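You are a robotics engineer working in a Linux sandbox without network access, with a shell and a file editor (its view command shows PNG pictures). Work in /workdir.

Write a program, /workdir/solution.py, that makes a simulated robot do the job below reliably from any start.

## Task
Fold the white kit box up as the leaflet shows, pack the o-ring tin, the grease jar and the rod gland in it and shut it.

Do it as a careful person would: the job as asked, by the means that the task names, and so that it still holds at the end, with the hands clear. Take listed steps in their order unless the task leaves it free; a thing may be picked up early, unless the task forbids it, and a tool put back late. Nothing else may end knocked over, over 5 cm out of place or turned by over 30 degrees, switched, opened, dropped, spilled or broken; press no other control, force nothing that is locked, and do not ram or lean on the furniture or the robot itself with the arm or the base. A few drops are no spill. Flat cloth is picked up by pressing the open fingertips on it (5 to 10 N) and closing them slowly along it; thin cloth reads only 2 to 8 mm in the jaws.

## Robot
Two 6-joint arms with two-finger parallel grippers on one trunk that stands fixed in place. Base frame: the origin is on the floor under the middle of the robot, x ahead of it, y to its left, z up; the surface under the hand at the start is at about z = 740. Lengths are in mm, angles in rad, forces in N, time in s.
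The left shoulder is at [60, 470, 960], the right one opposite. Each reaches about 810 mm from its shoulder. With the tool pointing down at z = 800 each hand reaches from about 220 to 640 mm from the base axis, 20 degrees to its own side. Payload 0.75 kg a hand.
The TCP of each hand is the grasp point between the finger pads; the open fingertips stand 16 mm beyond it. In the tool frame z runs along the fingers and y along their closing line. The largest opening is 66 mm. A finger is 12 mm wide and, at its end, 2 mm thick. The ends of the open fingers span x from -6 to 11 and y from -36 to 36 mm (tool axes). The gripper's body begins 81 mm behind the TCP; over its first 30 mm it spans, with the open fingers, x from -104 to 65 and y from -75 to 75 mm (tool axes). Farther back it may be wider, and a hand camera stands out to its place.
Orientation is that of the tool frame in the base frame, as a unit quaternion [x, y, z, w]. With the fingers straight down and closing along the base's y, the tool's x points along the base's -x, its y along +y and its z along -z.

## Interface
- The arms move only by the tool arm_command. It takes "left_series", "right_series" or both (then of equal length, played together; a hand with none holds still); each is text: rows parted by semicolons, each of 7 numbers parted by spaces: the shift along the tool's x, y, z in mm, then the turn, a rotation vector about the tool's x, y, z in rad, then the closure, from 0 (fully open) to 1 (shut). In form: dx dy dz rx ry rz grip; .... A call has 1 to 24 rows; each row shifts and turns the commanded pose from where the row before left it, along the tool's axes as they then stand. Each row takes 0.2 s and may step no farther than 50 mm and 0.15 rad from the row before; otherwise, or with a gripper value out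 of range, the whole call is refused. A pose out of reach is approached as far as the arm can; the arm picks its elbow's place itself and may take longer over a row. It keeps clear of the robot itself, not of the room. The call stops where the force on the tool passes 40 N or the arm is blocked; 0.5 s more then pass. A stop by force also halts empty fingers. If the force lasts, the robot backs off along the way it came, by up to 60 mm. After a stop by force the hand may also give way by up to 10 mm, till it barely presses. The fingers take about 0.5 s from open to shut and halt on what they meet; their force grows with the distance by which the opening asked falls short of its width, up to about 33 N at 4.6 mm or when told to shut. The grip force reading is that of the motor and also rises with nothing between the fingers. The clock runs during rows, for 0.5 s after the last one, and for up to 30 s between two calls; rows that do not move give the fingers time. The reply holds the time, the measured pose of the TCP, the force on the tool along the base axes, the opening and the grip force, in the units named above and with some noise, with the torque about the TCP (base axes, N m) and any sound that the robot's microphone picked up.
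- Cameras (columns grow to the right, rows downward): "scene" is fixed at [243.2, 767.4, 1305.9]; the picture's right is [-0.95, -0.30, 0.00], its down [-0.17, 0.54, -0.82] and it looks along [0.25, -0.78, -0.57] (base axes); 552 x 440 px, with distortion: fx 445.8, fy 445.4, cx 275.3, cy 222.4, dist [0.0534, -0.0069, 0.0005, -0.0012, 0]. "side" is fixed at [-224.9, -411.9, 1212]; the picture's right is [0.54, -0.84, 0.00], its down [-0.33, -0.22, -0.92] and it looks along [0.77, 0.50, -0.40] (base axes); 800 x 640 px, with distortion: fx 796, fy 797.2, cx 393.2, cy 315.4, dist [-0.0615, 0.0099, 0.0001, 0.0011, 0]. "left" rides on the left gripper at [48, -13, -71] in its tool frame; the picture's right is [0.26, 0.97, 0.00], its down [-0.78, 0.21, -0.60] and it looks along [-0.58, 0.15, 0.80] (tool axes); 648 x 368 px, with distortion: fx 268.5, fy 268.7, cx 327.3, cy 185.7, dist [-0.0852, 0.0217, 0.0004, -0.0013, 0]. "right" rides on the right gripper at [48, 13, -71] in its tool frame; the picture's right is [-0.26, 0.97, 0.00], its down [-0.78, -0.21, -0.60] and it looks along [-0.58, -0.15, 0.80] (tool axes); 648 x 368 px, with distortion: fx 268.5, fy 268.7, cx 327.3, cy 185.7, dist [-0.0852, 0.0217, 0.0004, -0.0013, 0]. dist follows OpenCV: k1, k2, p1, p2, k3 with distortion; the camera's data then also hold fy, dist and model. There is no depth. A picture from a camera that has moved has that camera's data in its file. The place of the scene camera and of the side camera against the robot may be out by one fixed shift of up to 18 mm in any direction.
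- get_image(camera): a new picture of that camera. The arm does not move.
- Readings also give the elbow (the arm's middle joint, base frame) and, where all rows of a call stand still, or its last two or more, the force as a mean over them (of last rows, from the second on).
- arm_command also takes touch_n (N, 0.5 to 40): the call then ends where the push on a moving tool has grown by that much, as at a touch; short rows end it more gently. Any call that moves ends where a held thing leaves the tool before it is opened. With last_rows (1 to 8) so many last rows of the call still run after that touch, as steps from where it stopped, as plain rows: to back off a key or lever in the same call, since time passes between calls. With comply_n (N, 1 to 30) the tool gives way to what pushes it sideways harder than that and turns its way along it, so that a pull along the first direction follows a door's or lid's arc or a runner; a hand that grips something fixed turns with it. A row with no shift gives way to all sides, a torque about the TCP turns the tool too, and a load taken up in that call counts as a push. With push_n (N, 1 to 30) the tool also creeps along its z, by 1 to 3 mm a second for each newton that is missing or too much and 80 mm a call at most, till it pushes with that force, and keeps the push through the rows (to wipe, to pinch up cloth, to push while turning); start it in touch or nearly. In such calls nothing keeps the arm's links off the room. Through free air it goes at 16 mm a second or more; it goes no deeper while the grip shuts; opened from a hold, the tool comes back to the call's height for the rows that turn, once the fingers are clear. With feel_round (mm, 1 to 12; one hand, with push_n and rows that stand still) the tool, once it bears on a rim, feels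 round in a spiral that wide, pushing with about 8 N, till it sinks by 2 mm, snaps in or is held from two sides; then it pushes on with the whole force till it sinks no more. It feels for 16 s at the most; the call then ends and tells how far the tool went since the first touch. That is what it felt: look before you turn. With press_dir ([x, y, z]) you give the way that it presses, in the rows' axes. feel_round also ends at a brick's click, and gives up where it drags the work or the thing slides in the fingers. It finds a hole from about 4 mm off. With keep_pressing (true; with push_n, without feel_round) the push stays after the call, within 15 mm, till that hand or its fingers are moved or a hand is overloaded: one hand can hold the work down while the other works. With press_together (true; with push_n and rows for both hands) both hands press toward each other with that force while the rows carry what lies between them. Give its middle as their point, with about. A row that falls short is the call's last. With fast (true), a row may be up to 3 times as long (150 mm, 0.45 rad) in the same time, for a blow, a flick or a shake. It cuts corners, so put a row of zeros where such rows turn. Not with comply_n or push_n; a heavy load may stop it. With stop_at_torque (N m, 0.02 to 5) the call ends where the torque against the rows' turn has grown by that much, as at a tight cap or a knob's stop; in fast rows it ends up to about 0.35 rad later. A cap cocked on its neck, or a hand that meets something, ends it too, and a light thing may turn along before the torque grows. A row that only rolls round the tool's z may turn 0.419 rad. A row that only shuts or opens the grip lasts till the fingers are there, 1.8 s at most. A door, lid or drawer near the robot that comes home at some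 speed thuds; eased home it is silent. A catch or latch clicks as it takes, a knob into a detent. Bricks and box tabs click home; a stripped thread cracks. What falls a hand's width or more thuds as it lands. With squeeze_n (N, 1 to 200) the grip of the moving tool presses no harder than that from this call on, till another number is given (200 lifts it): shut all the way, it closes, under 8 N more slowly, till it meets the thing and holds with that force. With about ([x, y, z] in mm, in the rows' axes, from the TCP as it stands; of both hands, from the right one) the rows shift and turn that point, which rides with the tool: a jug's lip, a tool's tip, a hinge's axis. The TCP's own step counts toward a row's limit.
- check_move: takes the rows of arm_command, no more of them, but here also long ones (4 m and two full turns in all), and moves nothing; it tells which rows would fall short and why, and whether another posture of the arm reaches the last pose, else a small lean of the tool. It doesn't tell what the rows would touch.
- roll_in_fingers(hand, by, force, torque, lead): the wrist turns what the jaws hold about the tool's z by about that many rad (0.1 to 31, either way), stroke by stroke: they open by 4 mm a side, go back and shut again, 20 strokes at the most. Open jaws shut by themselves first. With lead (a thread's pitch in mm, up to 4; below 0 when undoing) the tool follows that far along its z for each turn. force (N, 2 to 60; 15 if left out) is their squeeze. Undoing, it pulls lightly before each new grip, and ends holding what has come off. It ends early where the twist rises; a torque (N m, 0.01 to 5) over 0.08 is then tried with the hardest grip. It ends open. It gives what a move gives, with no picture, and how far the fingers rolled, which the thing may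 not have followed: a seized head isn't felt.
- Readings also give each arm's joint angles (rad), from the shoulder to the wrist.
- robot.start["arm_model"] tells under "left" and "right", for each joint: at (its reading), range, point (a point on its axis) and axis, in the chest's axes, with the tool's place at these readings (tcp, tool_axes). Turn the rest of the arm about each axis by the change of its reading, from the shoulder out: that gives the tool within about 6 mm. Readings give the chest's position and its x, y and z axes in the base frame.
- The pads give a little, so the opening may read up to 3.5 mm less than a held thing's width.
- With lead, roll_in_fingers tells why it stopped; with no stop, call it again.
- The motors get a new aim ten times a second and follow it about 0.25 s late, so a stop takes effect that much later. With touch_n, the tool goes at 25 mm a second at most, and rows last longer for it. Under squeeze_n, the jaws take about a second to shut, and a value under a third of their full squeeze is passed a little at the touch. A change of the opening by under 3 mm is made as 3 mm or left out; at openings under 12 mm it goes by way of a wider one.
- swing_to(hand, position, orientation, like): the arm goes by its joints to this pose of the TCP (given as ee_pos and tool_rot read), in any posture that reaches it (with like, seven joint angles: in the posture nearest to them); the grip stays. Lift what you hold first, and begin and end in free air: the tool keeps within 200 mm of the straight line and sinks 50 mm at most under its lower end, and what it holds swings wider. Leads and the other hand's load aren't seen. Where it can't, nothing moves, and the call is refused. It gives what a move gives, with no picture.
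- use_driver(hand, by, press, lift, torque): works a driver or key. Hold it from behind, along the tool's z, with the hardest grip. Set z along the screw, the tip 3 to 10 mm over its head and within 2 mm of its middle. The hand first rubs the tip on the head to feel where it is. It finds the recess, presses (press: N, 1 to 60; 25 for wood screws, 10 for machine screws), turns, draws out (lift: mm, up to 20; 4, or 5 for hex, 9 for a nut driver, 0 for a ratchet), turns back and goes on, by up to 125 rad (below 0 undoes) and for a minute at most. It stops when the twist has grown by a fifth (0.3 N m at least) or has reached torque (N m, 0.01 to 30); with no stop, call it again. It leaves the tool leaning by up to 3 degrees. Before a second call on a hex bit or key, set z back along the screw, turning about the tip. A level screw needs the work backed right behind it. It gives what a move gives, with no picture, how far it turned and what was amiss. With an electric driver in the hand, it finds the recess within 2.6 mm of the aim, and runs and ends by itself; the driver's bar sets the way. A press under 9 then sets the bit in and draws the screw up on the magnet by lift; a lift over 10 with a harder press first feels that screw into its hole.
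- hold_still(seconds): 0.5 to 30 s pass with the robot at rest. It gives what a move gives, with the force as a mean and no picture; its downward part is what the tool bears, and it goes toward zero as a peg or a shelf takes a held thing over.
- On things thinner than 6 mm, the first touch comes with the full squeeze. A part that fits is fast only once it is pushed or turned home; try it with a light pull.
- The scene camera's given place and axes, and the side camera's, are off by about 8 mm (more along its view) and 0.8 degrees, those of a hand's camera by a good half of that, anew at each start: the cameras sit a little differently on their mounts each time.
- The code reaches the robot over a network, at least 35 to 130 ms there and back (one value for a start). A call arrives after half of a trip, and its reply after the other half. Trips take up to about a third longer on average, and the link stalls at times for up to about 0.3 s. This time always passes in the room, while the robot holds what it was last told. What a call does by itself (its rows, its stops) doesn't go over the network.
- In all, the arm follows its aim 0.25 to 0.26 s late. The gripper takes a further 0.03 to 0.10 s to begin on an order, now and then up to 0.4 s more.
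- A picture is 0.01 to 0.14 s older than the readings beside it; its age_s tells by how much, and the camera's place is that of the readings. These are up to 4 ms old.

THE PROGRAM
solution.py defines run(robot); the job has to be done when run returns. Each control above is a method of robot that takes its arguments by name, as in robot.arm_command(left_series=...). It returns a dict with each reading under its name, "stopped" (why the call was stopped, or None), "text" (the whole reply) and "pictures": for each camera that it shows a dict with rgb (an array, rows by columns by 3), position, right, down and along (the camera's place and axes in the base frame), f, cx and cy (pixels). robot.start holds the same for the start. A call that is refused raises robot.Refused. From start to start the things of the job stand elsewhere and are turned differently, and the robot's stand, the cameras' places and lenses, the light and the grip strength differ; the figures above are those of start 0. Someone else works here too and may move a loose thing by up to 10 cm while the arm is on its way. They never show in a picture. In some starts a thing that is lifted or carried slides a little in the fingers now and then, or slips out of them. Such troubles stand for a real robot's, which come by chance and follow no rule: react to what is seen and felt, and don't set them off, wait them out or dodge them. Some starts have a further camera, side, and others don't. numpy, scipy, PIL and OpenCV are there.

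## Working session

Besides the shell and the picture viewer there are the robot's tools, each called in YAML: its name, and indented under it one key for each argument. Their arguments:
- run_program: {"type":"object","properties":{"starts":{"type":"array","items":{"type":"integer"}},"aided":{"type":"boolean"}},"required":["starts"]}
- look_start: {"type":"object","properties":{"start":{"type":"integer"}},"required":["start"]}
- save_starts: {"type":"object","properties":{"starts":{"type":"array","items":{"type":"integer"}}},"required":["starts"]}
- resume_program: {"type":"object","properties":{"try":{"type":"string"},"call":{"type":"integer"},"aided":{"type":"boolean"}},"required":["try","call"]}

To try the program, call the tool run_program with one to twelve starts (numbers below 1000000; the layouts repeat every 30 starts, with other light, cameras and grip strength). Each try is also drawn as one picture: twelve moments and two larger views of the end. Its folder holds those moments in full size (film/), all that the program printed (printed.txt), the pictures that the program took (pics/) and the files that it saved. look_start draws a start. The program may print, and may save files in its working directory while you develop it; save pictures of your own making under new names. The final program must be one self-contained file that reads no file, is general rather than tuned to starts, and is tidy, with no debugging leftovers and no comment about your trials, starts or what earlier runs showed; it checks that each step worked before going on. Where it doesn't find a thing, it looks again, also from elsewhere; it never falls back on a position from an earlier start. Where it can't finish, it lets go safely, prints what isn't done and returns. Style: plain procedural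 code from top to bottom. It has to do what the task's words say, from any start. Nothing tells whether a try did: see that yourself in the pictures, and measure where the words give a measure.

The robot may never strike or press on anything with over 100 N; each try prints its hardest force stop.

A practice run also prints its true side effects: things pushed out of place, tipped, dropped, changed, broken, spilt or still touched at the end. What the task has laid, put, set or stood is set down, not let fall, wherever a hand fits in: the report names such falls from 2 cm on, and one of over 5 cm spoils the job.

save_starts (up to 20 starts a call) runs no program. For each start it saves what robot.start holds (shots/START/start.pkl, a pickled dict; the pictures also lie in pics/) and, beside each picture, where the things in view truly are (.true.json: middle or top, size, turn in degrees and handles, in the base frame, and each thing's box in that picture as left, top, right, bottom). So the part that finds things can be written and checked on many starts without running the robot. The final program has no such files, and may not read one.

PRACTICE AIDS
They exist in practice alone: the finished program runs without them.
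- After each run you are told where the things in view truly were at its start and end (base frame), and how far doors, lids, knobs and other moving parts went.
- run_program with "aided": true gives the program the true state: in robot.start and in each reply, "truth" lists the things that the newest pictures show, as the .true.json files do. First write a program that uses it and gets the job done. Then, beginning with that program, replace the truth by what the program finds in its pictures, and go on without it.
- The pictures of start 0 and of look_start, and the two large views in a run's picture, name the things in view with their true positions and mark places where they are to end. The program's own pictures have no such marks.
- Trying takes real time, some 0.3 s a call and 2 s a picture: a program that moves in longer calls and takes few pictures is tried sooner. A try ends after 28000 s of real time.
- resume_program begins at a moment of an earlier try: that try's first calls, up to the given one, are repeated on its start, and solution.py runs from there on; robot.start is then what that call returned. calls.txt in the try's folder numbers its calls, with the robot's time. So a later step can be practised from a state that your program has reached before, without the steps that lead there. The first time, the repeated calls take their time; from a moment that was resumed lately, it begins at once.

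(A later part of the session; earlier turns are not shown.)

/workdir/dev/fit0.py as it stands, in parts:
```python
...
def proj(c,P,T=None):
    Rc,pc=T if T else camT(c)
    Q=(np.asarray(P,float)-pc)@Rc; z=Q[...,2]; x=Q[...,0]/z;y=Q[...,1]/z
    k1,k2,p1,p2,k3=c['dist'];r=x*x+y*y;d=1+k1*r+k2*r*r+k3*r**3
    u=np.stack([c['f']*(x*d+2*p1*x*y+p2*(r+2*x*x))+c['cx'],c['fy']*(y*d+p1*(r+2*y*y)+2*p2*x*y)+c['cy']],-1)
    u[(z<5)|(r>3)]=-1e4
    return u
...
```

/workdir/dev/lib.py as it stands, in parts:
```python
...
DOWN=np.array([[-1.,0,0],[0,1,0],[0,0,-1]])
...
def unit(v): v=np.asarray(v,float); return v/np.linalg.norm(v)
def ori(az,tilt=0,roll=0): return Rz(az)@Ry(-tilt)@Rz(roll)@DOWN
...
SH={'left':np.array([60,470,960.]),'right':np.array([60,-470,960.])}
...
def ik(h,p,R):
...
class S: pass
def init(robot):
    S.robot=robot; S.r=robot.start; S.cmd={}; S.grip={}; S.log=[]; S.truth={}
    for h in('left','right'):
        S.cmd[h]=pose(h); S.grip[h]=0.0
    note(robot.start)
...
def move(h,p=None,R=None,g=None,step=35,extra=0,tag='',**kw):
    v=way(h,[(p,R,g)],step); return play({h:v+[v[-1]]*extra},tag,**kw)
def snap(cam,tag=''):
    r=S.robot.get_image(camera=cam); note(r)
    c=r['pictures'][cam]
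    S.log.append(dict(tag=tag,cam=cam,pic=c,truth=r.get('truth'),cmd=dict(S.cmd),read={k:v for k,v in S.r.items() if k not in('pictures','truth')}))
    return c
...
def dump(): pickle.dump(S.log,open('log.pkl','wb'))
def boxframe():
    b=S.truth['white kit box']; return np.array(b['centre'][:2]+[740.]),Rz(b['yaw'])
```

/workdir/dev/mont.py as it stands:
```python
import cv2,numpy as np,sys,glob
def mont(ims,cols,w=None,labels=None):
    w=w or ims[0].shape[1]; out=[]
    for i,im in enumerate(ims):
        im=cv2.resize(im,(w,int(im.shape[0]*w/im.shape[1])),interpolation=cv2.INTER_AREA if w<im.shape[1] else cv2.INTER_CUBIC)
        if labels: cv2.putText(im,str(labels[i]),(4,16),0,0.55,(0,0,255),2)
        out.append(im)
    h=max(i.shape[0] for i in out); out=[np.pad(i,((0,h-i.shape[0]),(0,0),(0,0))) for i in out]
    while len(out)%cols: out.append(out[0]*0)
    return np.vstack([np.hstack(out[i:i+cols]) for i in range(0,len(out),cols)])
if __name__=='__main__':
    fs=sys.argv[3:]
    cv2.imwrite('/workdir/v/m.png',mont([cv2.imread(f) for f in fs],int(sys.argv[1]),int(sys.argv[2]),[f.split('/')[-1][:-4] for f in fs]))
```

View /workdir/v/a.png

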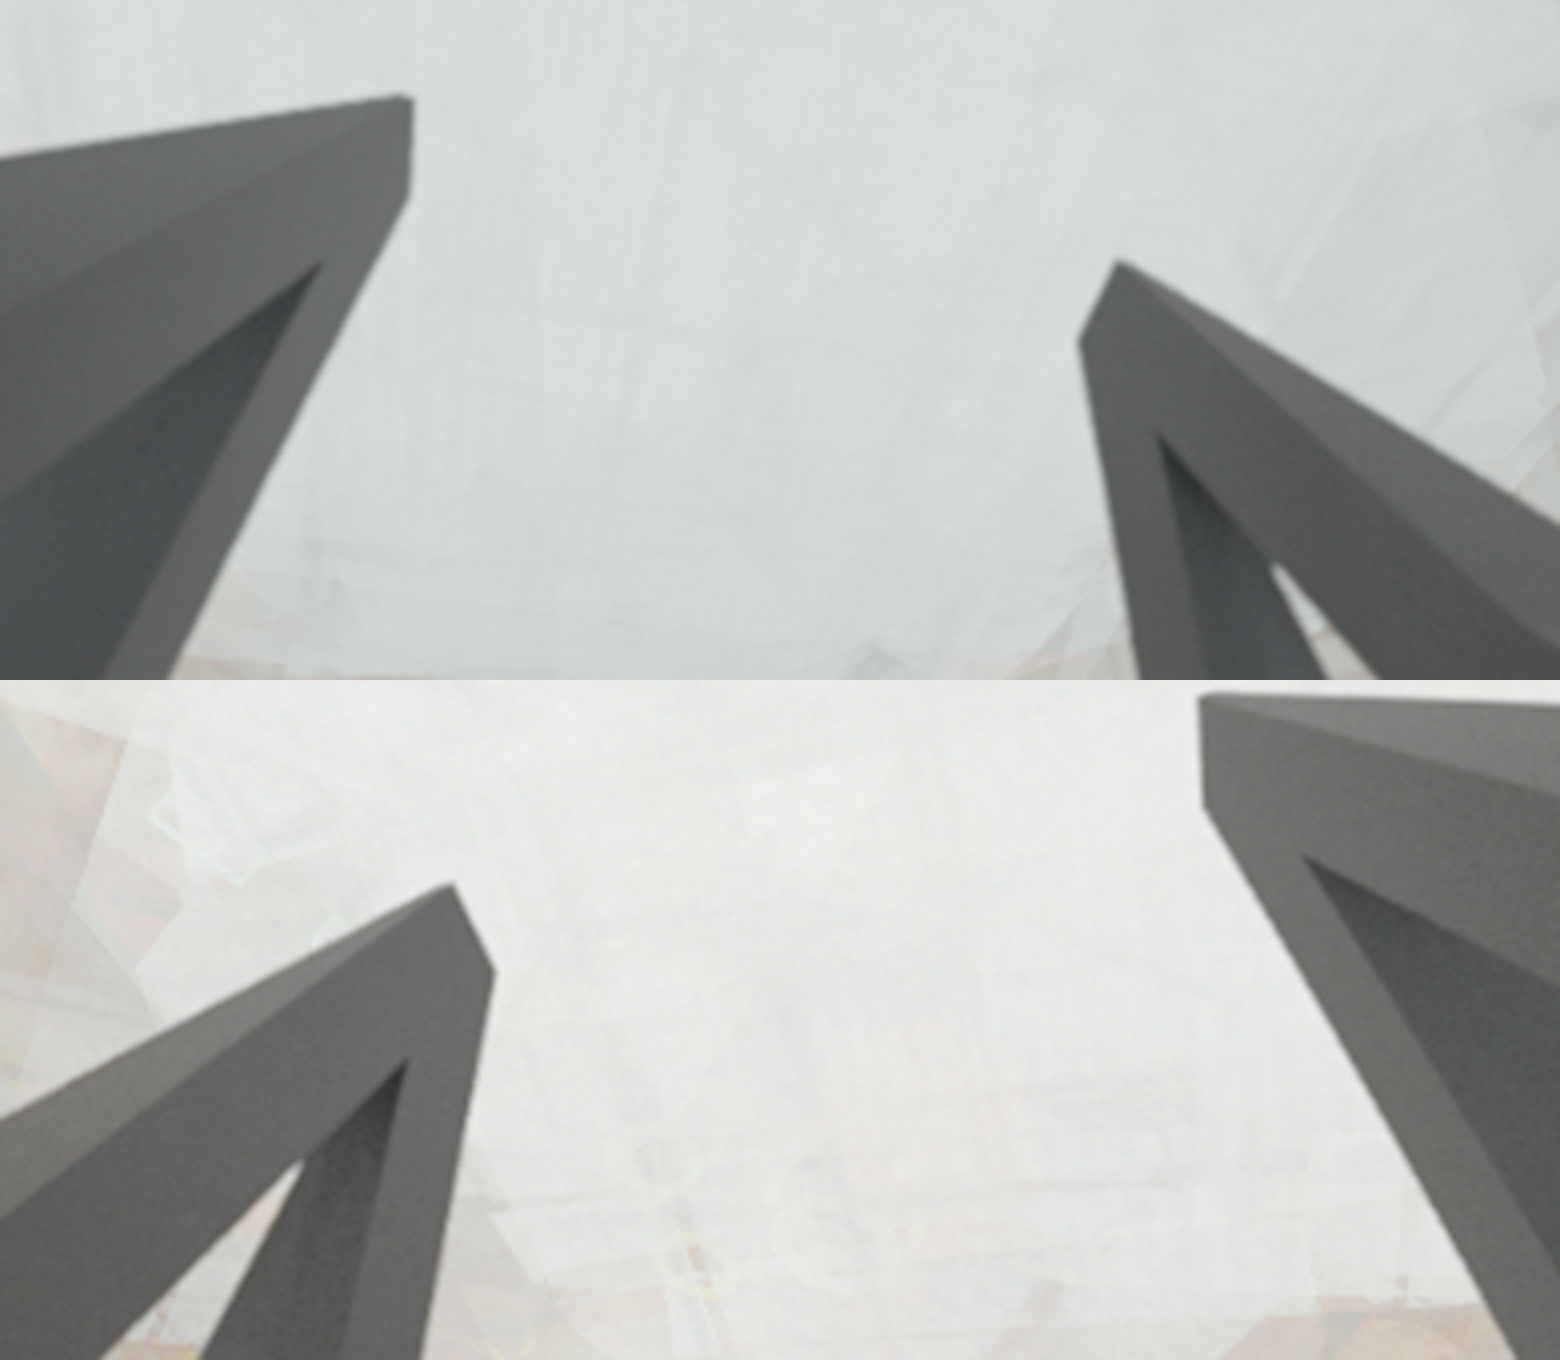

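View /workdir/v/b.png

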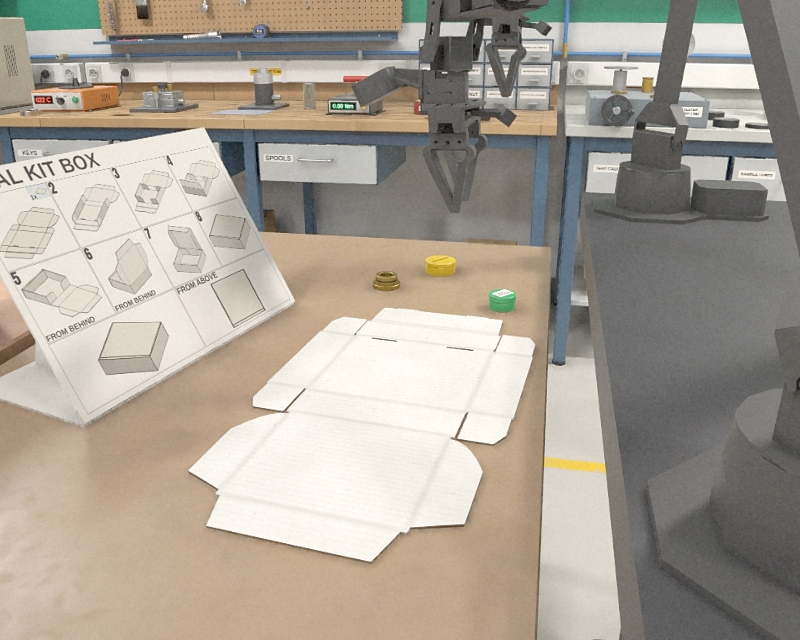

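```bash
cd /workdir; cat > dev/fing.py <<'E'
from fit0 import *
from scipy.optimize import least_squares
np.set_printoptions(precision=2)
def mount(h):
    s=1 if h=='left' else -1
    return Rot.from_euler('ZYX',[90-s*14.85,0,-36.65],degrees=True).as_matrix(),np.array([48,-13*s,-71.])
def fmodel(m,op=66):
    xa,xb,zt,kb,ka,ma,ya,yo=m
    segs=[]
    for s in(1,-1):
        y=op/2+yo
        segs+=[((xb+2,s*y,zt),(xa-2,s*y,zt),(0,0,1)),((xb-kb*2,s*y,zt-2),(xb-kb*30,s*y,zt-30),(-1,0,0)),((xa+ka*3,s*(y+ya+ma*3),zt-3),(xa+ka*28,s*(y+ya+ma*28),zt-28),(1,s*1.,0))]
    P=[];T=[];N=[]
    for a,b,n in segs:
        a=np.array(a);b=np.array(b)
        for u in np.linspace(0,1,10): P.append(a+(b-a)*u);T.append(unit(b-a));N.append(n)
    return np.array(P),np.array(T),np.array(N,float)
def up(T,x): return Rot.from_rotvec(x[:3]).as_matrix()@T[0],T[1]+x[3:]
def normals(c,T,P,Tn,N):
    u=proj(c,P,T); t=proj(c,P+Tn*.3,T)-u; t/=np.linalg.norm(t,axis=1,keepdims=True); n=np.c_[t[:,1],-t[:,0]]
    return u,n*np.sign(((proj(c,P+N*.3,T)-u)*n).sum(1))[:,None]
def meas(c,T,M,rg):
    g=cv2.GaussianBlur(c['rgb'].astype(np.float32).mean(2),(0,0),0.6)
    u,n=normals(c,T,*M); s=np.arange(-rg-2,rg+2.01,.25); X=u[:,None]+n[:,None]*s[None,:,None]
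    pr=map_coordinates(g,[X[...,1],X[...,0]],order=1,mode='nearest'); d=pr[:,12:-4]-pr[:,4:-12]; d[pr[:,:-16]>75]=0
    k=d.argmax(1); return u+n*s[8:-8][k][:,None],n,d.max(1)>25
m=np.array([6,-6,16,.3,.3,.3,1.5,0.])
D=[]
for s in range(30):
    d=pickle.load(open(f'shots/{s}/start.pkl','rb'))
    for h in('left','right'): D.append([h,d['pictures'][h],np.zeros(6)])
W=np.array([1/0.006]*3+[1/3]*3)
for outer in range(4):
    M=fmodel(m); obs=[]
    for e in D:
        h,c,x=e
        for rg in((25,15,8,4) if outer<2 else (6,3,2)):
            tg,n,ok=meas(c,up(mount(h),x),M,rg)
            x=least_squares(lambda x:np.r_[((proj(c,M[0],up(mount(h),x))-tg)*n).sum(1)[ok]/max(1,rg/4),x*W],x,loss='soft_l1',x_scale=1/W).x
        e[2]=x; obs.append((tg,n,ok))
    def f(z):
        M=fmodel(z[:8]); o=[]
        for i,(e,(tg,n,ok)) in enumerate(zip(D,obs)):
            x=z[8+6*i:14+6*i]; o+=[((proj(e[1],M[0],up(mount(e[0]),x))-tg)*n).sum(1)*ok/.5,x*W]
        return np.concatenate(o)
    z=np.r_[m,np.concatenate([e[2] for e in D])]
    sp=np.zeros((66*60,len(z)),bool); sp[:,:8]=1
    for i in range(60): sp[66*i:66*i+66,8+6*i:14+6*i]=1
    for it in range(5):
        r0=f(z); J=np.zeros((len(r0),len(z)))
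        for k in range(8): dz=z*0;dz[k]=1e-4;J[:,k]=(f(z+dz)-r0)/1e-4
        for k in range(6):
            dz=z*0;dz[8+k::6]=1e-5;dr=(f(z+dz)-r0)/1e-5
            for i in range(60): J[66*i:66*i+66,8+6*i+k]=dr[66*i:66*i+66]
        w=1/(1+(r0/2)**2); H=J.T@(J*w[:,None]); g=J.T@(w*r0); H[7,7]+=1e4; g[7]+=1e4*z[7]
        z=z-np.linalg.solve(H,g)
    m=z[:8]
    for i,e in enumerate(D): e[2]=z[8+6*i:14+6*i]
    X=z[8:].reshape(-1,6)*[57.3,57.3,57.3,1,1,1]
    print(m.round(3).tolist(),np.median(abs(f(z)))*.5,X.mean(0),X.std(0))
print(X[:24])
E
python3 dev/fing.py
```

```text
[9.581, -0.79, 16.379, 0.215, 0.238, 0.308, -3.954, -0.0] 0.1562553903777667 [-0.08  0.07 -0.01 -0.13  0.29  0.21] [0.83 0.34 0.4  3.   2.99 4.21]
[8.698, -2.018, 16.591, 0.17, 0.244, 0.304, -1.231, -0.001] 0.16836627669241652 [-0.11 -0.01 -0.06 -0.11  0.2   0.19] [1.32 0.29 0.46 3.09 3.92 4.24]
[8.642, -2.029, 16.634, 0.168, 0.249, 0.281, -0.963, -0.0] 0.1722196874825751 [-0.11 -0.   -0.05 -0.12  0.2   0.19] [1.36 0.35 0.45 3.04 3.95 4.23]
[8.754, -2.02, 16.64, 0.169, 0.245, 0.296, -1.304, -0.0] 0.16988058254490873 [-0.12 -0.01 -0.06 -0.12  0.17  0.19] [1.36 0.33 0.45 3.07 3.96 4.23]
[[ 0.49  0.41 -0.3   1.42  6.63  1.53]
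 [-1.51 -0.29 -0.18 -0.96 -3.5   4.17]
 [ 0.13  0.38 -0.03  3.01  6.15  1.32]
 [-1.75 -0.26 -0.2  -1.85 -1.54 -3.94]
 [ 1.98  0.29  0.38  3.97  3.86  0.04]
 [-1.35 -0.54 -0.47 -3.57 -4.38  0.91]
 [ 0.86  0.28 -0.2   2.19  5.   -2.18]
 [-1.36 -0.62 -0.39 -4.07 -2.87  9.03]
 [ 1.08 -0.37 -0.24  0.02  4.64 -1.05]
 [-0.98 -0.01 -0.38  1.41 -4.82  0.99]
 [ 1.   -0.52  0.29  1.74  3.86 -2.54]
 [-2.07 -0.32 -0.35 -3.92 -0.12 -0.84]
 [ 2.34 -0.68  0.52 -4.16  0.65  4.59]
 [-1.59  0.16 -1.04 -1.   -0.76  4.62]
 [ 0.72  0.29  0.34 -0.06  4.46  0.31]
 [-1.95  0.34 -0.36  1.71 -0.34 -2.98]
 [ 0.44 -0.25  0.08 -4.86  8.09  3.9 ]
 [-1.97  0.29 -0.15  1.33 -0.16  2.73]
 [ 1.16 -0.33  0.14 -5.98  2.93  9.07]
 [-1.94 -0.27 -0.94 -1.11 -0.25 -2.06]
 [ 1.    0.63  0.3   4.9   3.08  3.  ]
 [-1.82  0.22 -0.43  3.01 -2.31 -3.73]
 [ 0.62 -0.12  0.72  2.13  4.31 -1.47]
 [-0.52 -0.26 -0.04 -4.67 -6.09  0.85]]
```

```bash
cd /workdir; cat > dev/e2.py <<'E'
def run(robot):
    init(robot)
    try:
        o,Rb=boxframe(); yaw=S.truth['white kit box']['yaw']
        print(o,yaw)
        for h,s in(('left',1),('right',-1)):
            ot='right' if h=='left' else 'left'
            move(ot,[330,-s*380,1000],DOWN)
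            for b,az,tilt,roll,g in [([-60,0,220],0,0,0,0),([-60,-60,130],0,0,0,.3),([-40,80,130],0,10,30,.6),([0,0,120],0,25,60,1),([30,0,110],0,40,110,0),([60,-50,110],0,50,150,0),([0,0,150],0,10,0,0),([0,-30,110],0,20,-60,0),([0,30,110],0,35,-110,0),([60,-50,120],30,45,-140,0),([0,0,150],-30,30,-80,0),([-100,0,110],40,30,0,0),([-60,s*120,140],0,-15,0,0)]:
                p=o+Rb@b; a=np.degrees(np.arctan2(*(p-SH[h])[1::-1]))
                for k in range(40):
                    R=ori(a+az*s,tilt,s*roll)
                    if ik(h,p,R)[1]<592: break
                    p=p+unit((SH[h]-p)*[1,1,0])*8
                move(h,p,R,g,extra=2); snap(h)
            move(h,[330,s*380,1000],DOWN)
    finally: dump()
E
cat dev/lib.py dev/e2.py > solution.py
```

```text
(no output)
```

run_program:
  starts: [0,7,12,26]
  aided: true

```text
start 0: the program ran to its end; ended at 78 s after 56 calls; force stops 0; side effects: none; picture: runs/005_start0/film.png
truly, at the start (base frame, mm): white kit box middle [455.0, 49.0, 741.0], turned 8.0 degrees; o-ring tin middle [486.0, -245.0, 751.0], turned 2.0 degrees; white kit box inside top [455.0, 51.0, 743.0], turned 8.0 degrees; grease jar middle [586.0, -260.0, 752.0], turned -37.0 degrees; rod gland middle [350.0, -176.0, 751.0], turned -132.0 degrees; white kit box left side middle [333.0, 32.0, 741.0], turned to 0.0 degrees (shut 90.0, open 0.0); white kit box left back ear middle [318.0, 143.0, 741.0], turned to 0.0 degrees (shut 90.0, open 0.0); white kit box inner wall middle [479.0, -122.0, 741.0], turned to -0.0 degrees (shut 90.0, open 0.0); white kit box back wall middle [439.0, 161.0, 741.0], turned to -0.0 degrees (shut 90.0, open 0.0); white kit box left front ear middle [349.0, -80.0, 741.0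], turned to -0.0 degrees (shut 90.0, open 0.0); white kit box wall top middle [475.0, -93.0, 741.0], turned to -0.0 degrees (shut 90.0, open 0.0); white kit box left lid wing middle [312.0, 256.0, 741.0], turned to 0.0 degrees (shut 90.0, open 0.0); white kit box front wall middle [470.0, -63.0, 741.0], turned to -0.0 degrees (shut 90.0, open 0.0); white kit box lid middle [424.0, 268.0, 741.0], turned to 0.0 degrees (shut 90.0, open 0.0); white kit box right side middle [577.0, 66.0, 741.0], turned to 0.0 degrees (shut 90.0, open 0.0); white kit box right back ear middle [561.0, 177.0, 741.0], turned to 0.0 degrees (shut 90.0, open 0.0)
truly, at the end (base frame, mm): white kit box middle [455.0, 49.0, 741.0], turned 8.0 degrees; o-ring tin middle [486.0, -245.0, 751.0], turned 2.0 degrees; white kit box inside top [455.0, 51.0, 743.0], turned 8.0 degrees; grease jar middle [586.0, -260.0, 752.0], turned -37.0 degrees; rod gland middle [350.0, -176.0, 751.0], turned -132.0 degrees; white kit box lid flap middle [410.0, 370.0, 741.0], turned to 0.0 degrees (shut 90.0, open 0.0); white kit box left lid wing middle [312.0, 256.0, 741.0], turned to 0.0 degrees (shut 90.0, open 0.0); white kit box lid middle [424.0, 268.0, 741.0], turned to 0.0 degrees (shut 90.0, open 0.0); white kit box right lid wing middle [536.0, 287.0, 741.0], turned to 0.0 degrees (shut 90.0, open 0.0); white kit box left back ear middle [318.0, 143.0, 741.0], turned to 0.0 degrees (shut 90.0, open 0.0); white kit box back wall middle [439.0, 161.0, 741.0], turned to -0.0 degrees (shut 90.0, open 0.0); white kit box inner wall middle [479.0, -122.0, 741.0], turned to -0.0 degrees (shut 90.0, open 0.0); white kit box left front ear middle [349.0, -80.0, 741.0], turned to -0.0 degrees (shut 90.0, open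 0.0); white kit box right back ear middle [561.0, 177.0, 741.0], turned to 0.0 degrees (shut 90.0, open 0.0); white kit box wall top middle [475.0, -93.0, 741.0], turned to -0.0 degrees (shut 90.0, open 0.0); white kit box front wall middle [470.0, -63.0, 741.0], turned to -0.0 degrees (shut 90.0, open 0.0)
truly, parts that move: white kit box left side turns from 90 (shut) to 0 (open) degrees: 0 at the start, 0 to 0 on the way, 0 at the end; white kit box left back ear turns from 90 (shut) to 0 (open) degrees: 0 at the start, 0 to 0 on the way, 0 at the end; white kit box inner wall turns from 90 (shut) to 0 (open) degrees: -0 at the start, -0 to -0 on the way, -0 at the end; white kit box back wall turns from 90 (shut) to 0 (open) degrees: -0 at the start, -0 to -0 on the way, -0 at the end; white kit box left front ear turns from 90 (shut) to 0 (open) degrees: -0 at the start, -0 to -0 on the way, -0 at the end; white kit box wall top turns from 90 (shut) to 0 (open) degrees: -0 at the start, -0 to -0 on the way, -0 at the end; white kit box left lid wing turns from 90 (shut) to 0 (open) degrees: 0 at the start, 0 to 0 on the way, 0 at the end; white kit box front wall turns from 90 (shut) to 0 (open) degrees: -0 at the start, -0 to -0 on the way, -0 at the end
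0.1
 l t=19.5 at [454.   50.5 889.1] err [-1.   1.5 -0.9] rot [0.  0.5 0.2] F [-13.6, 16.1, -3.9] op 65.9 0.1
 l t=22.3 at [461.   17.9 859.8] err [ 1.8 -1.4  9.8] rot [-0.7 -0.6  0. ] F [4.2, -5.5, 5.2] op 65.9 0.0
 l t=24.7 at [448.9  78.2 836.9] err [ -1.9  -0.5 -13.1] rot [ 1.1  1.  -0.1] F [11.5, -13.5, -5.9] op 65.9 0.0
 l t=26.5 at [521.3   9.4 866.2] err [-0.1  1.6  6.2] rot [-0.6  0.1  0.1] F [-12.8, 19.9, 2.4] op 65.9 0.0
 l t=28.8 at [454.   48.5 875. ] err [ -1.   -0.5 -15. ] rot [0.7 1.  0.1] F [16.0, -15.6, -5.5] op 65.9 0.0
 l t=33.6 at [357.3  37.7 855.6] err [1.3 2.6 5.6] rot [-0.2 -0.4  0.1] F [-6.7, 15.2, 1.8] op 65.9 0.0
 l t=36.2 at [377.3 160.5 885.7] err [-1.6  1.   5.7] rot [-0.4 -0.2 -0.2] F [-14.8, 14.4, -1.2] op 65.9 0.0
 l t=38.4 at [332.6 377.1 998.4] err [ 2.6 -2.9 -1.6] rot [-0.5  0.5 -0.6] F [12.6, -5.1, 2.6] op 65.9 0.0
 l t=39.2 at [331.  379.1 998.4] err [ 1.  -0.9 -1.6] rot [-0.5  0.6 -0.2] F [13.7, -5.6, 2.8] op 65.9 0.1
 r t=42.4 at [365.4  -8.3 960.5] err [ 0.6 -2.2  0.5] rot [-0.4 -0.2 -0.7] F [-15.7, -25.3, -7.9] op 65.9 0.0
 r t=44.0 at [404.6 -17.8 874. ] err [0.7 1.  4. ] rot [-0.  -0.5  0. ] F [-0.7, 0.4, 3.4] op 46.0 0.0
 r t=45.8 at [369.8  57.8 869.3] err [ 1.7 -2.6 -0.7] rot [-0.7  0.1  0. ] F [-13.7, -25.2, -0.9] op 26.0 0.1
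 r t=48.0 at [452.6  47.6 835.9] err [ -2.4  -1.4 -24.1] rot [-2.1  1.4  0.2] F [18.8, 26.0, -2.9] op 0.0 25.9
 r t=50.6 at [482.7  50.8 826.6] err [ -2.   -2.4 -23.4] rot [-2.1  1.2  0.2] F [15.6, 17.8, -5.5] op 65.9 0.0
 r t=53.0 at [518.3   6.8 826.9] err [ -3.1  -1.  -23.1] rot [-1.7  1.2  0.2] F [15.7, 15.1, -8.4] op 65.9 0.1
 r t=58.5 at [432.8  16.5 890.6] err [ 2.  -0.7  0.6] rot [-0.1 -0.3 -0.3] F [-18.8, -25.6, -3.7] op 65.9 0.1
 r t=61.1 at [457.5  17.5 830.1] err [ -1.7  -1.8 -19.9] rot [-1.8  1.2  0.1] F [18.3, 22.9, -3.3] op 65.9 0.1
 r t=63.7 at [452.2  74.9 835.4] err [  1.4  -3.8 -14.6] rot [-1.4  0.6 -0.1] F [2.9, 3.9, -1.8] op 65.9 0.1
 r t=65.5 at [520.8   7.9 839.9] err [ -0.6   0.1 -20.1] rot [-1.3  0.7  0.3] F [11.9, 16.2, -6.1] op 65.9 0.0
 r t=67.7 at [453.3  49.9 890.5] err [-1.7  0.9  0.5] rot [-0.5 -0.3  0. ] F [-19.0, -19.8, -0.9] op 65.9 0.1
 r t=72.5 at [358.4  33.1 851.4] err [ 2.4 -2.   1.4] rot [-0.5 -0.6 -0. ] F [-6.7, -17.7, 0.6] op 65.9 0.0
 r t=75.2 at [412.8 -77.  881. ] err [0.5 1.2 1. ] rot [-0.1 -0.5  0.1] F [-21.0, -22.9, -2.5] op 65.9 0.1
 r t=77.9 at [ 332.5 -377.7  996.7] err [ 2.5  2.3 -3.3] rot [0.1 0.2 0.3] F [11.6, 5.4, 1.6] op 65.9 0.1

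start 7: the program ran to its end; ended at 66 s after 56 calls; force stops 2, the hardest at 40 N; side effects: none; picture: runs/005_start7/film.png
truly, at the start (base frame, mm): white kit box middle [401.0, 111.0, 741.0], turned -1.0 degrees; o-ring tin middle [496.0, -212.0, 751.0], turned -165.0 degrees; white kit box inside top [401.0, 113.0, 743.0], turned -1.0 degrees; grease jar middle [422.0, -141.0, 752.0], turned -65.0 degrees; rod gland middle [587.0, -193.0, 751.0], turned 30.0 degrees; white kit box inner wall middle [399.0, -61.0, 741.0], turned to -0.0 degrees (shut 90.0, open 0.0); white kit box wall top middle [399.0, -32.0, 741.0], turned to -0.0 degrees (shut 90.0, open 0.0); white kit box left front ear middle [277.0, 0.0, 741.0], turned to -0.0 degrees (shut 90.0, open 0.0); white kit box front wall middle [400.0, -2.0, 741.0], turned to -0.0 degrees (shut 90.0, open 0.0); white kit box left side middle [278.0, 113.0, 741.0], turned to 0.0 degrees (shut 90.0, open 0.0); white kit box left back ear middle [279.0, 225.0, 741.0], turned to 0.0 degrees (shut 90.0, open 0.0); white kit box right front ear middle [523.0, -3.0, 741.0], turned to -0.0 degrees (shut 90.0, open 0.0); white kit box back wall middle [402.0, 224.0, 741.0], turned to -0.0 degrees (shut 90.0, open 0.0); white kit box left lid wing middle [291.0, 337.0, 741.0], turned to 0.0 degrees (shut 90.0, open 0.0); white kit box right side middle [524.0, 110.0, 741.0], turned to 0.0 degrees (shut 90.0, open 0.0); white kit box lid middle [404.0, 332.0, 741.0], turned to 0.0 degrees (shut 90.0, open 0.0)
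truly, at the end (base frame, mm): white kit box middle [399.0, 122.0, 741.0], turned -1.0 degrees; o-ring tin middle [496.0, -212.0, 751.0], turned -165.0 degrees; white kit box inside top [399.0, 124.0, 743.0], turned -1.0 degrees; grease jar middle [422.0, -141.0, 752.0], turned -65.0 degrees; rod gland middle [587.0, -193.0, 751.0], turned 30.0 degrees; white kit box right side middle [522.0, 119.0, 742.0], turned to 0.1 degrees (shut 90.0, open 0.0); white kit box right back ear middle [524.0, 232.0, 742.0], turned to 0.1 degrees (shut 90.0, open 0.0); white kit box back wall middle [401.0, 235.0, 741.0], turned to -0.0 degrees (shut 90.0, open 0.0); white kit box right lid wing middle [516.0, 344.0, 742.0], turned to 0.0 degrees (shut 90.0, open 0.0); white kit box right front ear middle [520.0, 7.0, 742.0], turned to 0.0 degrees (shut 90.0, open 0.0); white kit box lid middle [403.0, 343.0, 741.0], turned to 0.0 degrees (shut 90.0, open 0.0); white kit box front wall middle [397.0, 9.0, 742.0], turned to 0.0 degrees (shut 90.0, open 0.0); white kit box wall top middle [396.0, -21.0, 742.0], turned to 0.0 degrees (shut 90.0, open 0.0); leaflet middle [735.0, 133.0, 873.0], turned -87.0 degrees; white kit box left back ear middle [278.0, 237.0, 742.0], turned to 0.0 degrees (shut 90.0, open 0.0); white kit box left side middle [276.0, 124.0, 742.0], turned to 0.1 degrees (shut 90.0, open 0.0)
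truly, parts that move: white kit box inner wall turns from 90 (shut) to 0 (open) degrees: -0 at the start, -0 to -0 on the way, 0 at the end; white kit box wall top turns from 90 (shut) to 0 (open) degrees: -0 at the start, -0 to -0 on the way, 0 at the end; white kit box left front ear turns from 90 (shut) to 0 (open) degrees: -0 at the start, -0 to -0 on the way, 0 at the end; white kit box front wall turns from 90 (shut) to 0 (open) degrees: -0 at the start, -0 to -0 on the way, 0 at the end; white kit box left side turns from 90 (shut) to 0 (open) degrees: 0 at the start, 0 to 0.1 on the way, 0.1 at the end; white kit box left back ear turns from 90 (shut) to 0 (open) degrees: 0 at the start, 0 to 0 on the way, 0 at the end; white kit box right front ear turns from 90 (shut) to 0 (open) degrees: -0 at the start, -0 to -0 on the way, 0 at the end; white kit box back wall turns from 90 (shut) to 0 (open) degrees: -0 at the start, -0 to -0 on the way, -0 at the end
 t=40.5 at [360.1 149.4 844.7] err [-70.9  38.9  -5.3] rot [-0.6  0.2  7.8] F [-12.1, 30.3, 0.3] op 65.0 0.0
   >> ['stops so far: 2, the hardest at 40 N', 'stopped in row 4 (right hand): the arm was blocked (hand on the other arm); the commanded pose is now the measured one']
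STOP stopped in row 4 (right hand): the arm was blocked (hand on the other arm); the commanded pose is now the measured one
stopped r t=41.8 at [353.9 146.6 855.4] err [-106.2   86.6    5.4] rot [-16.1 -15.6  32.7] F [-9.9, -20.5, 2.1] op 65.9 0.1
 r t=41.8 at [353.9 146.6 855.4] err [0. 0. 0.] rot [0. 0. 0.] F [-9.9, -20.5, 2.1] op 65.9 0.1
   >> ['stops so far: 2, the hardest at 40 N']
 r t=46.0 at [367.9  57.  892. ] err [-0.7  1.2  2. ] rot [-0.   0.2 -0.1] F [-16.3, -27.3, -3.1] op 65.9 0.0
   >> ['stops so far: 2, the hardest at 40 N']
 r t=48.7 at [404.6  79.8 862.8] err [ 4.1 -1.2 12.8] rot [ 0.2 -0.5 -1.2] F [-14.6, -25.0, 9.0] op 65.3 0.2
   >> ['right hand out of reach, approached as far as the arm can: row 7 (row 7: the arm would meet the other arm; short by 7.0 mm and 0.105 rad)', 'stops so far: 3, the hardest at 40 N', 'stopped in row 8 (right hand): the force on the tool passed its limit at 40 N (the readings are from after the stop) (hand on the other arm); the commanded pose is now the measured one']
STOP stopped in row 8 (right hand): the force on the tool passed its limit at 40 N (the readings are from after the stop) (hand on the other arm); the commanded pose is now the measured one
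stopped r t=51.2 at [443.2  93.4 850.5] err [ 41.7 -47.6   0.5] rot [ -2.    6.5 -16.6] F [-7.3, -13.6, -1.0] op 65.6 0.1
 r t=51.2 at [443.2  93.4 850.5] err [0. 0. 0.] rot [0. 0. 0.] F [-7.3, -13.6, -1.0] op 65.6 0.1
   >> ['stops so far: 3, the hardest at 40 N']
 r t=53.1 at [460.2  57.3 843.6] err [  0.1  -2.7 -16.4] rot [-0.9  0.8 -0.4] F [13.1, 22.3, -6.0] op 65.9 0.1
   >> ['stops so far: 3, the hardest at 40 N']
 r t=55.4 at [395.9 105.3 900.9] err [-1.1  1.2 10.9] rot [ 0.5 -0.7 -0.1] F [-19.3, -27.4, -1.9] op 65.9 0.0
   >> ['stops so far: 3, the hardest at 40 N']
 r t=60.3 at [303.6 113.  859.2] err [2.6 0.3 9.2] rot [ 0.9 -0.8 -0.2] F [-5.5, -20.9, 1.2] op 65.9 0.1
   >> ['stops so far: 3, the hardest at 40 N']
 r t=63.0 at [330.1 -19.6 888.1] err [-0.5  2.   8.1] rot [ 1.1 -0.7 -0.4] F [-16.5, -25.4, -2.3] op 65.9 0.0
   >> ['stops so far: 3, the hardest at 40 N']
 r t=65.8 at [ 328.5 -378.2  995.5] err [-1.5  1.8 -4.5] rot [ 1.3 -0.   0.1] F [13.1, 4.8, 1.2] op 65.9 0.1

start 12: the program ran to its end; ended at 74 s after 56 calls; force stops 0; side effects: none; picture: runs/005_start12/film.png
truly, at the start (base frame, mm): white kit box middle [435.0, 21.0, 741.0], turned -9.0 degrees; o-ring tin middle [310.0, -276.0, 751.0], turned 56.0 degrees; white kit box inside top [435.0, 23.0, 743.0], turned -9.0 degrees; grease jar middle [302.0, -192.0, 752.0], turned 94.0 degrees; rod gland middle [549.0, -233.0, 751.0], turned 180.0 degrees; white kit box left side middle [313.0, 40.0, 741.0], turned to 0.0 degrees (shut 90.0, open 0.0); white kit box left back ear middle [331.0, 151.0, 741.0], turned to 0.0 degrees (shut 90.0, open 0.0); white kit box back wall middle [453.0, 133.0, 741.0], turned to -0.0 degrees (shut 90.0, open 0.0); white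 kit box left front ear middle [296.0, -71.0, 741.0], turned to -0.0 degrees (shut 90.0, open 0.0); white kit box left lid wing middle [359.0, 261.0, 741.0], turned to 0.0 degrees (shut 90.0, open 0.0); white kit box front wall middle [417.0, -91.0, 741.0], turned to -0.0 degrees (shut 90.0, open 0.0); white kit box lid middle [470.0, 240.0, 741.0], turned to 0.0 degrees (shut 90.0, open 0.0); white kit box wall top middle [413.0, -120.0, 741.0], turned to -0.0 degrees (shut 90.0, open 0.0); white kit box right side middle [557.0, 2.0, 741.0], turned to 0.0 degrees (shut 90.0, open 0.0); white kit box right back ear middle [574.0, 113.0, 741.0], turned to 0.0 degrees (shut 90.0, open 0.0); white kit box inner wall middle [408.0, -149.0, 741.0], turned to -0.0 degrees (shut 90.0, open 0.0)
truly, at the end (base frame, mm): white kit box middle [435.0, 21.0, 741.0], turned -9.0 degrees; o-ring tin middle [310.0, -276.0, 751.0], turned 56.0 degrees; white kit box inside top [435.0, 23.0, 743.0], turned -9.0 degrees; grease jar middle [302.0, -192.0, 752.0], turned 94.0 degrees; rod gland middle [549.0, -233.0, 751.0], turned 180.0 degrees; white kit box back wall middle [453.0, 133.0, 741.0], turned to -0.0 degrees (shut 90.0, open 0.0); white kit box left back ear middle [331.0, 151.0, 741.0], turned to 0.0 degrees (shut 90.0, open 0.0); white kit box left side middle [313.0, 40.0, 741.0], turned to 0.0 degrees (shut 90.0, open 0.0); white kit box lid middle [470.0, 240.0, 741.0], turned to 0.0 degrees (shut 90.0, open 0.0); white kit box left lid wing middle [359.0, 261.0, 741.0], turned to 0.0 degrees (shut 90.0, open 0.0); white kit box right back ear middle [574.0, 113.0, 741.0], turned to 0.0 degrees (shut 90.0, open 0.0); white kit box right side middle [557.0, 2.0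, 741.0], turned to 0.0 degrees (shut 90.0, open 0.0); white kit box front wall middle [417.0, -91.0, 741.0], turned to -0.0 degrees (shut 90.0, open 0.0); white kit box left front ear middle [296.0, -71.0, 741.0], turned to -0.0 degrees (shut 90.0, open 0.0); white kit box lid flap middle [486.0, 342.0, 741.0], turned to 0.0 degrees (shut 90.0, open 0.0); white kit box wall top middle [413.0, -120.0, 741.0], turned to -0.0 degrees (shut 90.0, open 0.0)
truly, parts that move: white kit box left side turns from 90 (shut) to 0 (open) degrees: 0 at the start, 0 to 0 on the way, 0 at the end; white kit box left back ear turns from 90 (shut) to 0 (open) degrees: 0 at the start, 0 to 0 on the way, 0 at the end; white kit box back wall turns from 90 (shut) to 0 (open) degrees: -0 at the start, -0 to -0 on the way, -0 at the end; white kit box left front ear turns from 90 (shut) to 0 (open) degrees: -0 at the start, -0 to -0 on the way, -0 at the end; white kit box left lid wing turns from 90 (shut) to 0 (open) degrees: 0 at the start, 0 to 0 on the way, 0 at the end; white kit box front wall turns from 90 (shut) to 0 (open) degrees: -0 at the start, -0 to -0 on the way, -0 at the end; white kit box lid turns from 90 (shut) to 0 (open) degrees: 0 at the start, 0 to 0 on the way, 0 at the end; white kit box wall top turns from 90 (shut) to 0 (open) degrees: -0 at the start, -0 to -0 on the way, -0 at the end
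.0, -6.6] op 65.9 0.0
 l t=34.8 at [337.9  37.7 856. ] err [1.7 1.1 6. ] rot [-0.3 -0.2 -0.2] F [-4.8, 13.7, 1.2] op 65.9 0.0
 l t=37.3 at [393.6 148.7 885.3] err [-0.9 -0.2  5.3] rot [-0.6 -0.3 -0.1] F [-13.3, 11.2, -1.3] op 65.9 0.1
 l t=39.5 at [332.4 377.2 996.9] err [ 2.4 -2.8 -3.1] rot [-0.7  0.7 -0.3] F [11.0, -4.0, 1.1] op 65.9 0.0
 l t=40.3 at [331.5 378.4 997.2] err [ 1.5 -1.6 -2.8] rot [-0.7  0.6 -0.2] F [13.6, -4.7, 0.6] op 65.9 0.1
 r t=43.5 at [356.5  -4.6 961.7] err [ 2.1 -1.2  1.7] rot [-0.  -0.4 -0.5] F [-16.0, -27.0, -8.2] op 65.9 0.0
 r t=45.2 at [365.7 -30.6 851.2] err [ -0.7  -1.7 -18.8] rot [-1.8  0.9  0.2] F [15.3, 22.8, -2.2] op 46.0 0.1
 r t=47.1 at [376.7  50.4 871. ] err [ 1.8 -1.1  1. ] rot [-0.3 -0.1 -0.1] F [-17.0, -27.5, -2.1] op 26.1 0.2
 r t=49.3 at [432.7  18.8 837.7] err [ -2.3  -2.2 -22.3] rot [-1.8  1.1  0.2] F [16.5, 22.9, -4.5] op 0.0 26.0
 r t=52.0 at [463.   14.7 828.4] err [ -1.6  -1.6 -21.6] rot [-1.8  1.   0.3] F [14.2, 17.6, -5.3] op 65.5 0.1
 r t=54.3 at [484.4 -38.4 830.2] err [ -2.   -0.6 -19.8] rot [-1.5  1.5  0.4] F [14.5, 11.8, -9.4] op 65.5 0.1
   >> ["right hand out of reach, approached as far as the arm can: row 1 (row 1: the arm can't take that pose from this posture; short by 3.0 mm and 0.087 rad)"]
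 r t=55.2 at [484.4 -38.9 830.2] err [ 54.3 -53.5 -59.8] rot [  59.2   47.2 -137. ] F [6.5, 7.4, -9.3] op 65.5 0.0
 r t=57.9 at [494.4   5.4 840. ] err [ 64.1  14.  -10. ] rot [  61.5   48.6 -135.8] F [-11.4, -17.0, 1.7] op 65.5 0.1
 r t=60.6 at [521.1 -36.2 811.8] err [ 81.4 -86.8 -38.2] rot [  61.1   48.7 -135.7] F [-15.5, -17.0, 2.3] op 65.5 0.0
 r t=62.5 at [438.6  13.8 811.9] err [-47.8  51.6 -48.1] rot [  61.7   48.5 -135.3] F [-16.9, -20.7, 0.7] op 65.5 0.0
 r t=64.8 at [487.9 -45.5 825. ] err [ 52.9 -66.5 -65. ] rot [  59.8   46.5 -136.9] F [12.3, 16.0, -9.2] op 65.5 0.1
   >> ['right hand out of reach, approached as far as the arm can: row 19 (row 19: the arm is stretched; short by 5.0 mm and 0.07 rad)']
 r t=69.5 at [575.9 -15.5 891. ] err [239.7 -52.1  41. ] rot [  60.3   46.6 -132.2] F [1.3, 1.7, 0.7] op 65.5 0.2
 r t=72.6 at [471.3  46.9 909.2] err [114.3 135.   29.2] rot [  58.2   44.8 -133.9] F [13.0, 15.4, -7.0] op 65.5 0.0
   >> ['right hand out of reach, approached as far as the arm can: row 4 (row 4: joint 4 at its end (1 is at the shoulder); short by 33.0 mm and 0.105 rad)']
 r t=74.0 at [404.3  84.8 957.8] err [ 74.3 464.8 -42.2] rot [ 68.9  29.2 -95.8] F [0.3, -2.0, -9.8] op 65.5 0.0

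start 26: the program ran to its end; ended at 78 s after 56 calls; force stops 0; side effects: none; picture: runs/005_start26/film.png
truly, at the start (base frame, mm): white kit box middle [388.0, 42.0, 741.0], turned -6.0 degrees; o-ring tin middle [306.0, -241.0, 751.0], turned -98.0 degrees; white kit box inside top [388.0, 44.0, 743.0], turned -6.0 degrees; grease jar middle [536.0, -163.0, 752.0], turned 99.0 degrees; rod gland middle [406.0, -210.0, 751.0], turned -26.0 degrees; white kit box left side middle [265.0, 54.0, 741.0], turned to 0.0 degrees (shut 90.0, open 0.0); white kit box back wall middle [399.0, 155.0, 741.0], turned to -0.0 degrees (shut 90.0, open 0.0); white kit box front wall middle [377.0, -70.0, 741.0], turned to -0.0 degrees (shut 90.0, open 0.0); white kit box left back ear middle [276.0, 166.0, 741.0], turned to 0.0 degrees (shut 90.0, open 0.0); white kit box left front ear middle [255.0, -58.0, 741.0], turned to -0.0 degrees (shut 90.0, open 0.0); white kit box wall top middle [374.0, -100.0, 741.0], turned to -0.0 degrees (shut 90.0, open 0.0); white kit box right side middle [511.0, 30.0, 741.0], turned to 0.0 degrees (shut 90.0, open 0.0); white kit box inner wall middle [371.0, -129.0, 741.0], turned to -0.0 degrees (shut 90.0, open 0.0); white kit box right back ear middle [521.0, 142.0, 741.0], turned to 0.0 degrees (shut 90.0, open 0.0); white kit box right front ear middle [499.0, -82.0, 741.0], turned to -0.0 degrees (shut 90.0, open 0.0); white kit box lid middle [410.0, 263.0, 741.0], turned to 0.0 degrees (shut 90.0, open 0.0)
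truly, at the end (base frame, mm): white kit box middle [388.0, 42.0, 741.0], turned -6.0 degrees; o-ring tin middle [306.0, -241.0, 751.0], turned -98.0 degrees; white kit box inside top [388.0, 44.0, 743.0], turned -6.0 degrees; grease jar middle [536.0, -163.0, 752.0], turned 99.0 degrees; rod gland middle [406.0, -210.0, 751.0], turned -26.0 degrees; white kit box back wall middle [399.0, 155.0, 741.0], turned to -0.0 degrees (shut 90.0, open 0.0); white kit box left back ear middle [276.0, 166.0, 741.0], turned to 0.0 degrees (shut 90.0, open 0.0); white kit box left side middle [265.0, 54.0, 741.0], turned to 0.0 degrees (shut 90.0, open 0.0); white kit box right back ear middle [521.0, 142.0, 741.0], turned to 0.0 degrees (shut 90.0, open 0.0); white kit box right side middle [511.0, 30.0, 741.0], turned to 0.0 degrees (shut 90.0, open 0.0); white kit box lid flap middle [420.0, 366.0, 741.0], turned to 0.0 degrees (shut 90.0, open 0.0); white kit box lid middle [410.0, 263.0, 741.0], turned to 0.0 degrees (shut 90.0, open 0.0); white kit box front wall middle [377.0, -70.0, 741.0], turned to -0.0 degrees (shut 90.0, open 0.0); white kit box left lid wing middle [298.0, 277.0, 741.0], turned to 0.0 degrees (shut 90.0, open 0.0); white kit box wall top middle [374.0, -100.0, 741.0], turned to -0.0 degrees (shut 90.0, open 0.0); white kit box left front ear middle [255.0, -58.0, 741.0], turned to -0.0 degrees (shut 90.0, open 0.0)
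truly, parts that move: white kit box left side turns from 90 (shut) to 0 (open) degrees: 0 at the start, 0 to 0 on the way, 0 at the end; white kit box back wall turns from 90 (shut) to 0 (open) degrees: -0 at the start, -0 to -0 on the way, -0 at the end; white kit box front wall turns from 90 (shut) to 0 (open) degrees: -0 at the start, -0 to -0 on the way, -0 at the end; white kit box left back ear turns from 90 (shut) to 0 (open) degrees: 0 at the start, 0 to 0 on the way, 0 at the end; white kit box left front ear turns from 90 (shut) to 0 (open) degrees: -0 at the start, -0 to -0 on the way, -0 at the end; white kit box wall top turns from 90 (shut) to 0 (open) degrees: -0 at the start, -0 to -0 on the way, -0 at the end; white kit box right side turns from 90 (shut) to 0 (open) degrees: 0 at the start, 0 to 0 on the way, 0 at the end; white kit box inner wall turns from 90 (shut) to 0 (open) degrees: -0 at the start, -0 to -0 on the way, -0 at the end
4 -0.   0.4] F [-8.5, 16.2, 2.3] op 65.8 0.0
 l t=31.6 at [387.6  40.1 879.7] err [ -0.4  -1.9 -10.3] rot [0.7 0.4 0.1] F [12.4, -12.5, -3.9] op 65.8 0.2
 l t=36.6 at [289.8  53.5 855.4] err [1.3 1.  5.4] rot [-0.3 -0.8 -0.1] F [-3.6, 13.3, 1.8] op 65.8 0.1
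 l t=39.2 at [339.9 167.8 883.7] err [-1.   0.2  3.7] rot [-0.7 -0.5  0.1] F [-11.9, 11.1, -0.7] op 65.8 0.1
 l t=41.5 at [331.6 379.2 995.4] err [ 1.6 -0.8 -4.6] rot [-0.5  0.  -0.7] F [10.5, -4.2, 1.8] op 65.8 0.2
 l t=42.3 at [330.9 380.2 995.6] err [ 0.9  0.2 -4.4] rot [-0.6 -0.  -0.5] F [11.4, -4.6, 1.3] op 65.8 0.0
 r t=45.8 at [315.   17.8 960.7] err [ 1.4 -2.1  0.7] rot [-0.5 -0.6 -0.2] F [-12.6, -25.1, -6.8] op 66.0 0.1
 r t=47.6 at [322.5 -12.9 852.9] err [  0.4  -1.5 -17.1] rot [-2.1  0.5  0.3] F [13.3, 24.2, -2.4] op 46.0 0.1
 r t=49.6 at [334.4  73.9 870.2] err [ 2.8 -1.7  0.2] rot [-0.5 -0.6  0.1] F [-14.6, -29.6, -3.0] op 26.0 0.1
 r t=52.1 at [387.3  38.5 839.9] err [ -0.7  -3.5 -20.1] rot [-2.   0.4  0.1] F [14.2, 21.3, -3.5] op 0.0 21.5
 r t=54.9 at [416.9  35.8 829.5] err [ -0.9  -3.1 -20.5] rot [-1.8  0.6  0.4] F [12.9, 18.2, -6.3] op 65.8 0.1
 r t=57.4 at [441.6 -15.2 833.1] err [ -0.8  -1.2 -16.9] rot [-1.9  0.7  0.4] F [12.9, 11.9, -8.2] op 65.8 0.0
   >> ["right hand out of reach, approached as far as the arm can: row 1 (row 1: the arm can't take that pose from this posture; short by 3.0 mm and 0.105 rad)"]
 r t=58.4 at [441.3 -15.7 832.8] err [ 53.3 -57.7 -57.2] rot [  55.9   52.2 -137.4] F [13.2, 12.2, -8.8] op 65.8 0.1
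 r t=61.2 at [447.   32.1 846.1] err [62.1 19.9 -3.9] rot [  57.6   53.1 -136.6] F [-10.7, -16.8, 2.9] op 65.8 0.0
 r t=64.0 at [475.8  -7.6 815.5] err [ 84.7 -79.4 -34.5] rot [  57.6   53.4 -136.2] F [-14.1, -18.1, 2.6] op 65.8 0.1
 r t=66.0 at [390.   38.2 818.8] err [-52.4  52.2 -41.2] rot [  57.8   53.  -136. ] F [-16.8, -21.9, 0.9] op 65.8 0.1
 r t=68.5 at [443.4 -16.1 833.1] err [ 55.4 -58.1 -56.9] rot [  56.5   52.  -137.1] F [10.1, 16.0, -8.0] op 65.8 0.0
 r t=73.8 at [533.3  16.7 900.4] err [244.8 -35.8  50.4] rot [  57.5   53.1 -135.8] F [-25.8, -24.1, -3.0] op 65.8 0.1
 r t=76.9 at [432.6  77.2 926.9] err [116.8 148.3  46.9] rot [  55.9   51.6 -137.7] F [11.6, 17.0, -5.1] op 65.8 0.0
   >> ['right hand out of reach, approached as far as the arm can: row 3 (row 3: joint 4 at its end (1 is at the shoulder); short by 31.0 mm and 0.105 rad)']
 r t=78.3 at [381.9 102.9 960. ] err [ 51.9 482.9 -40. ] rot [ 70.1  30.8 -91.5] F [-1.3, -2.5, -8.4] op 65.8 0.1
```

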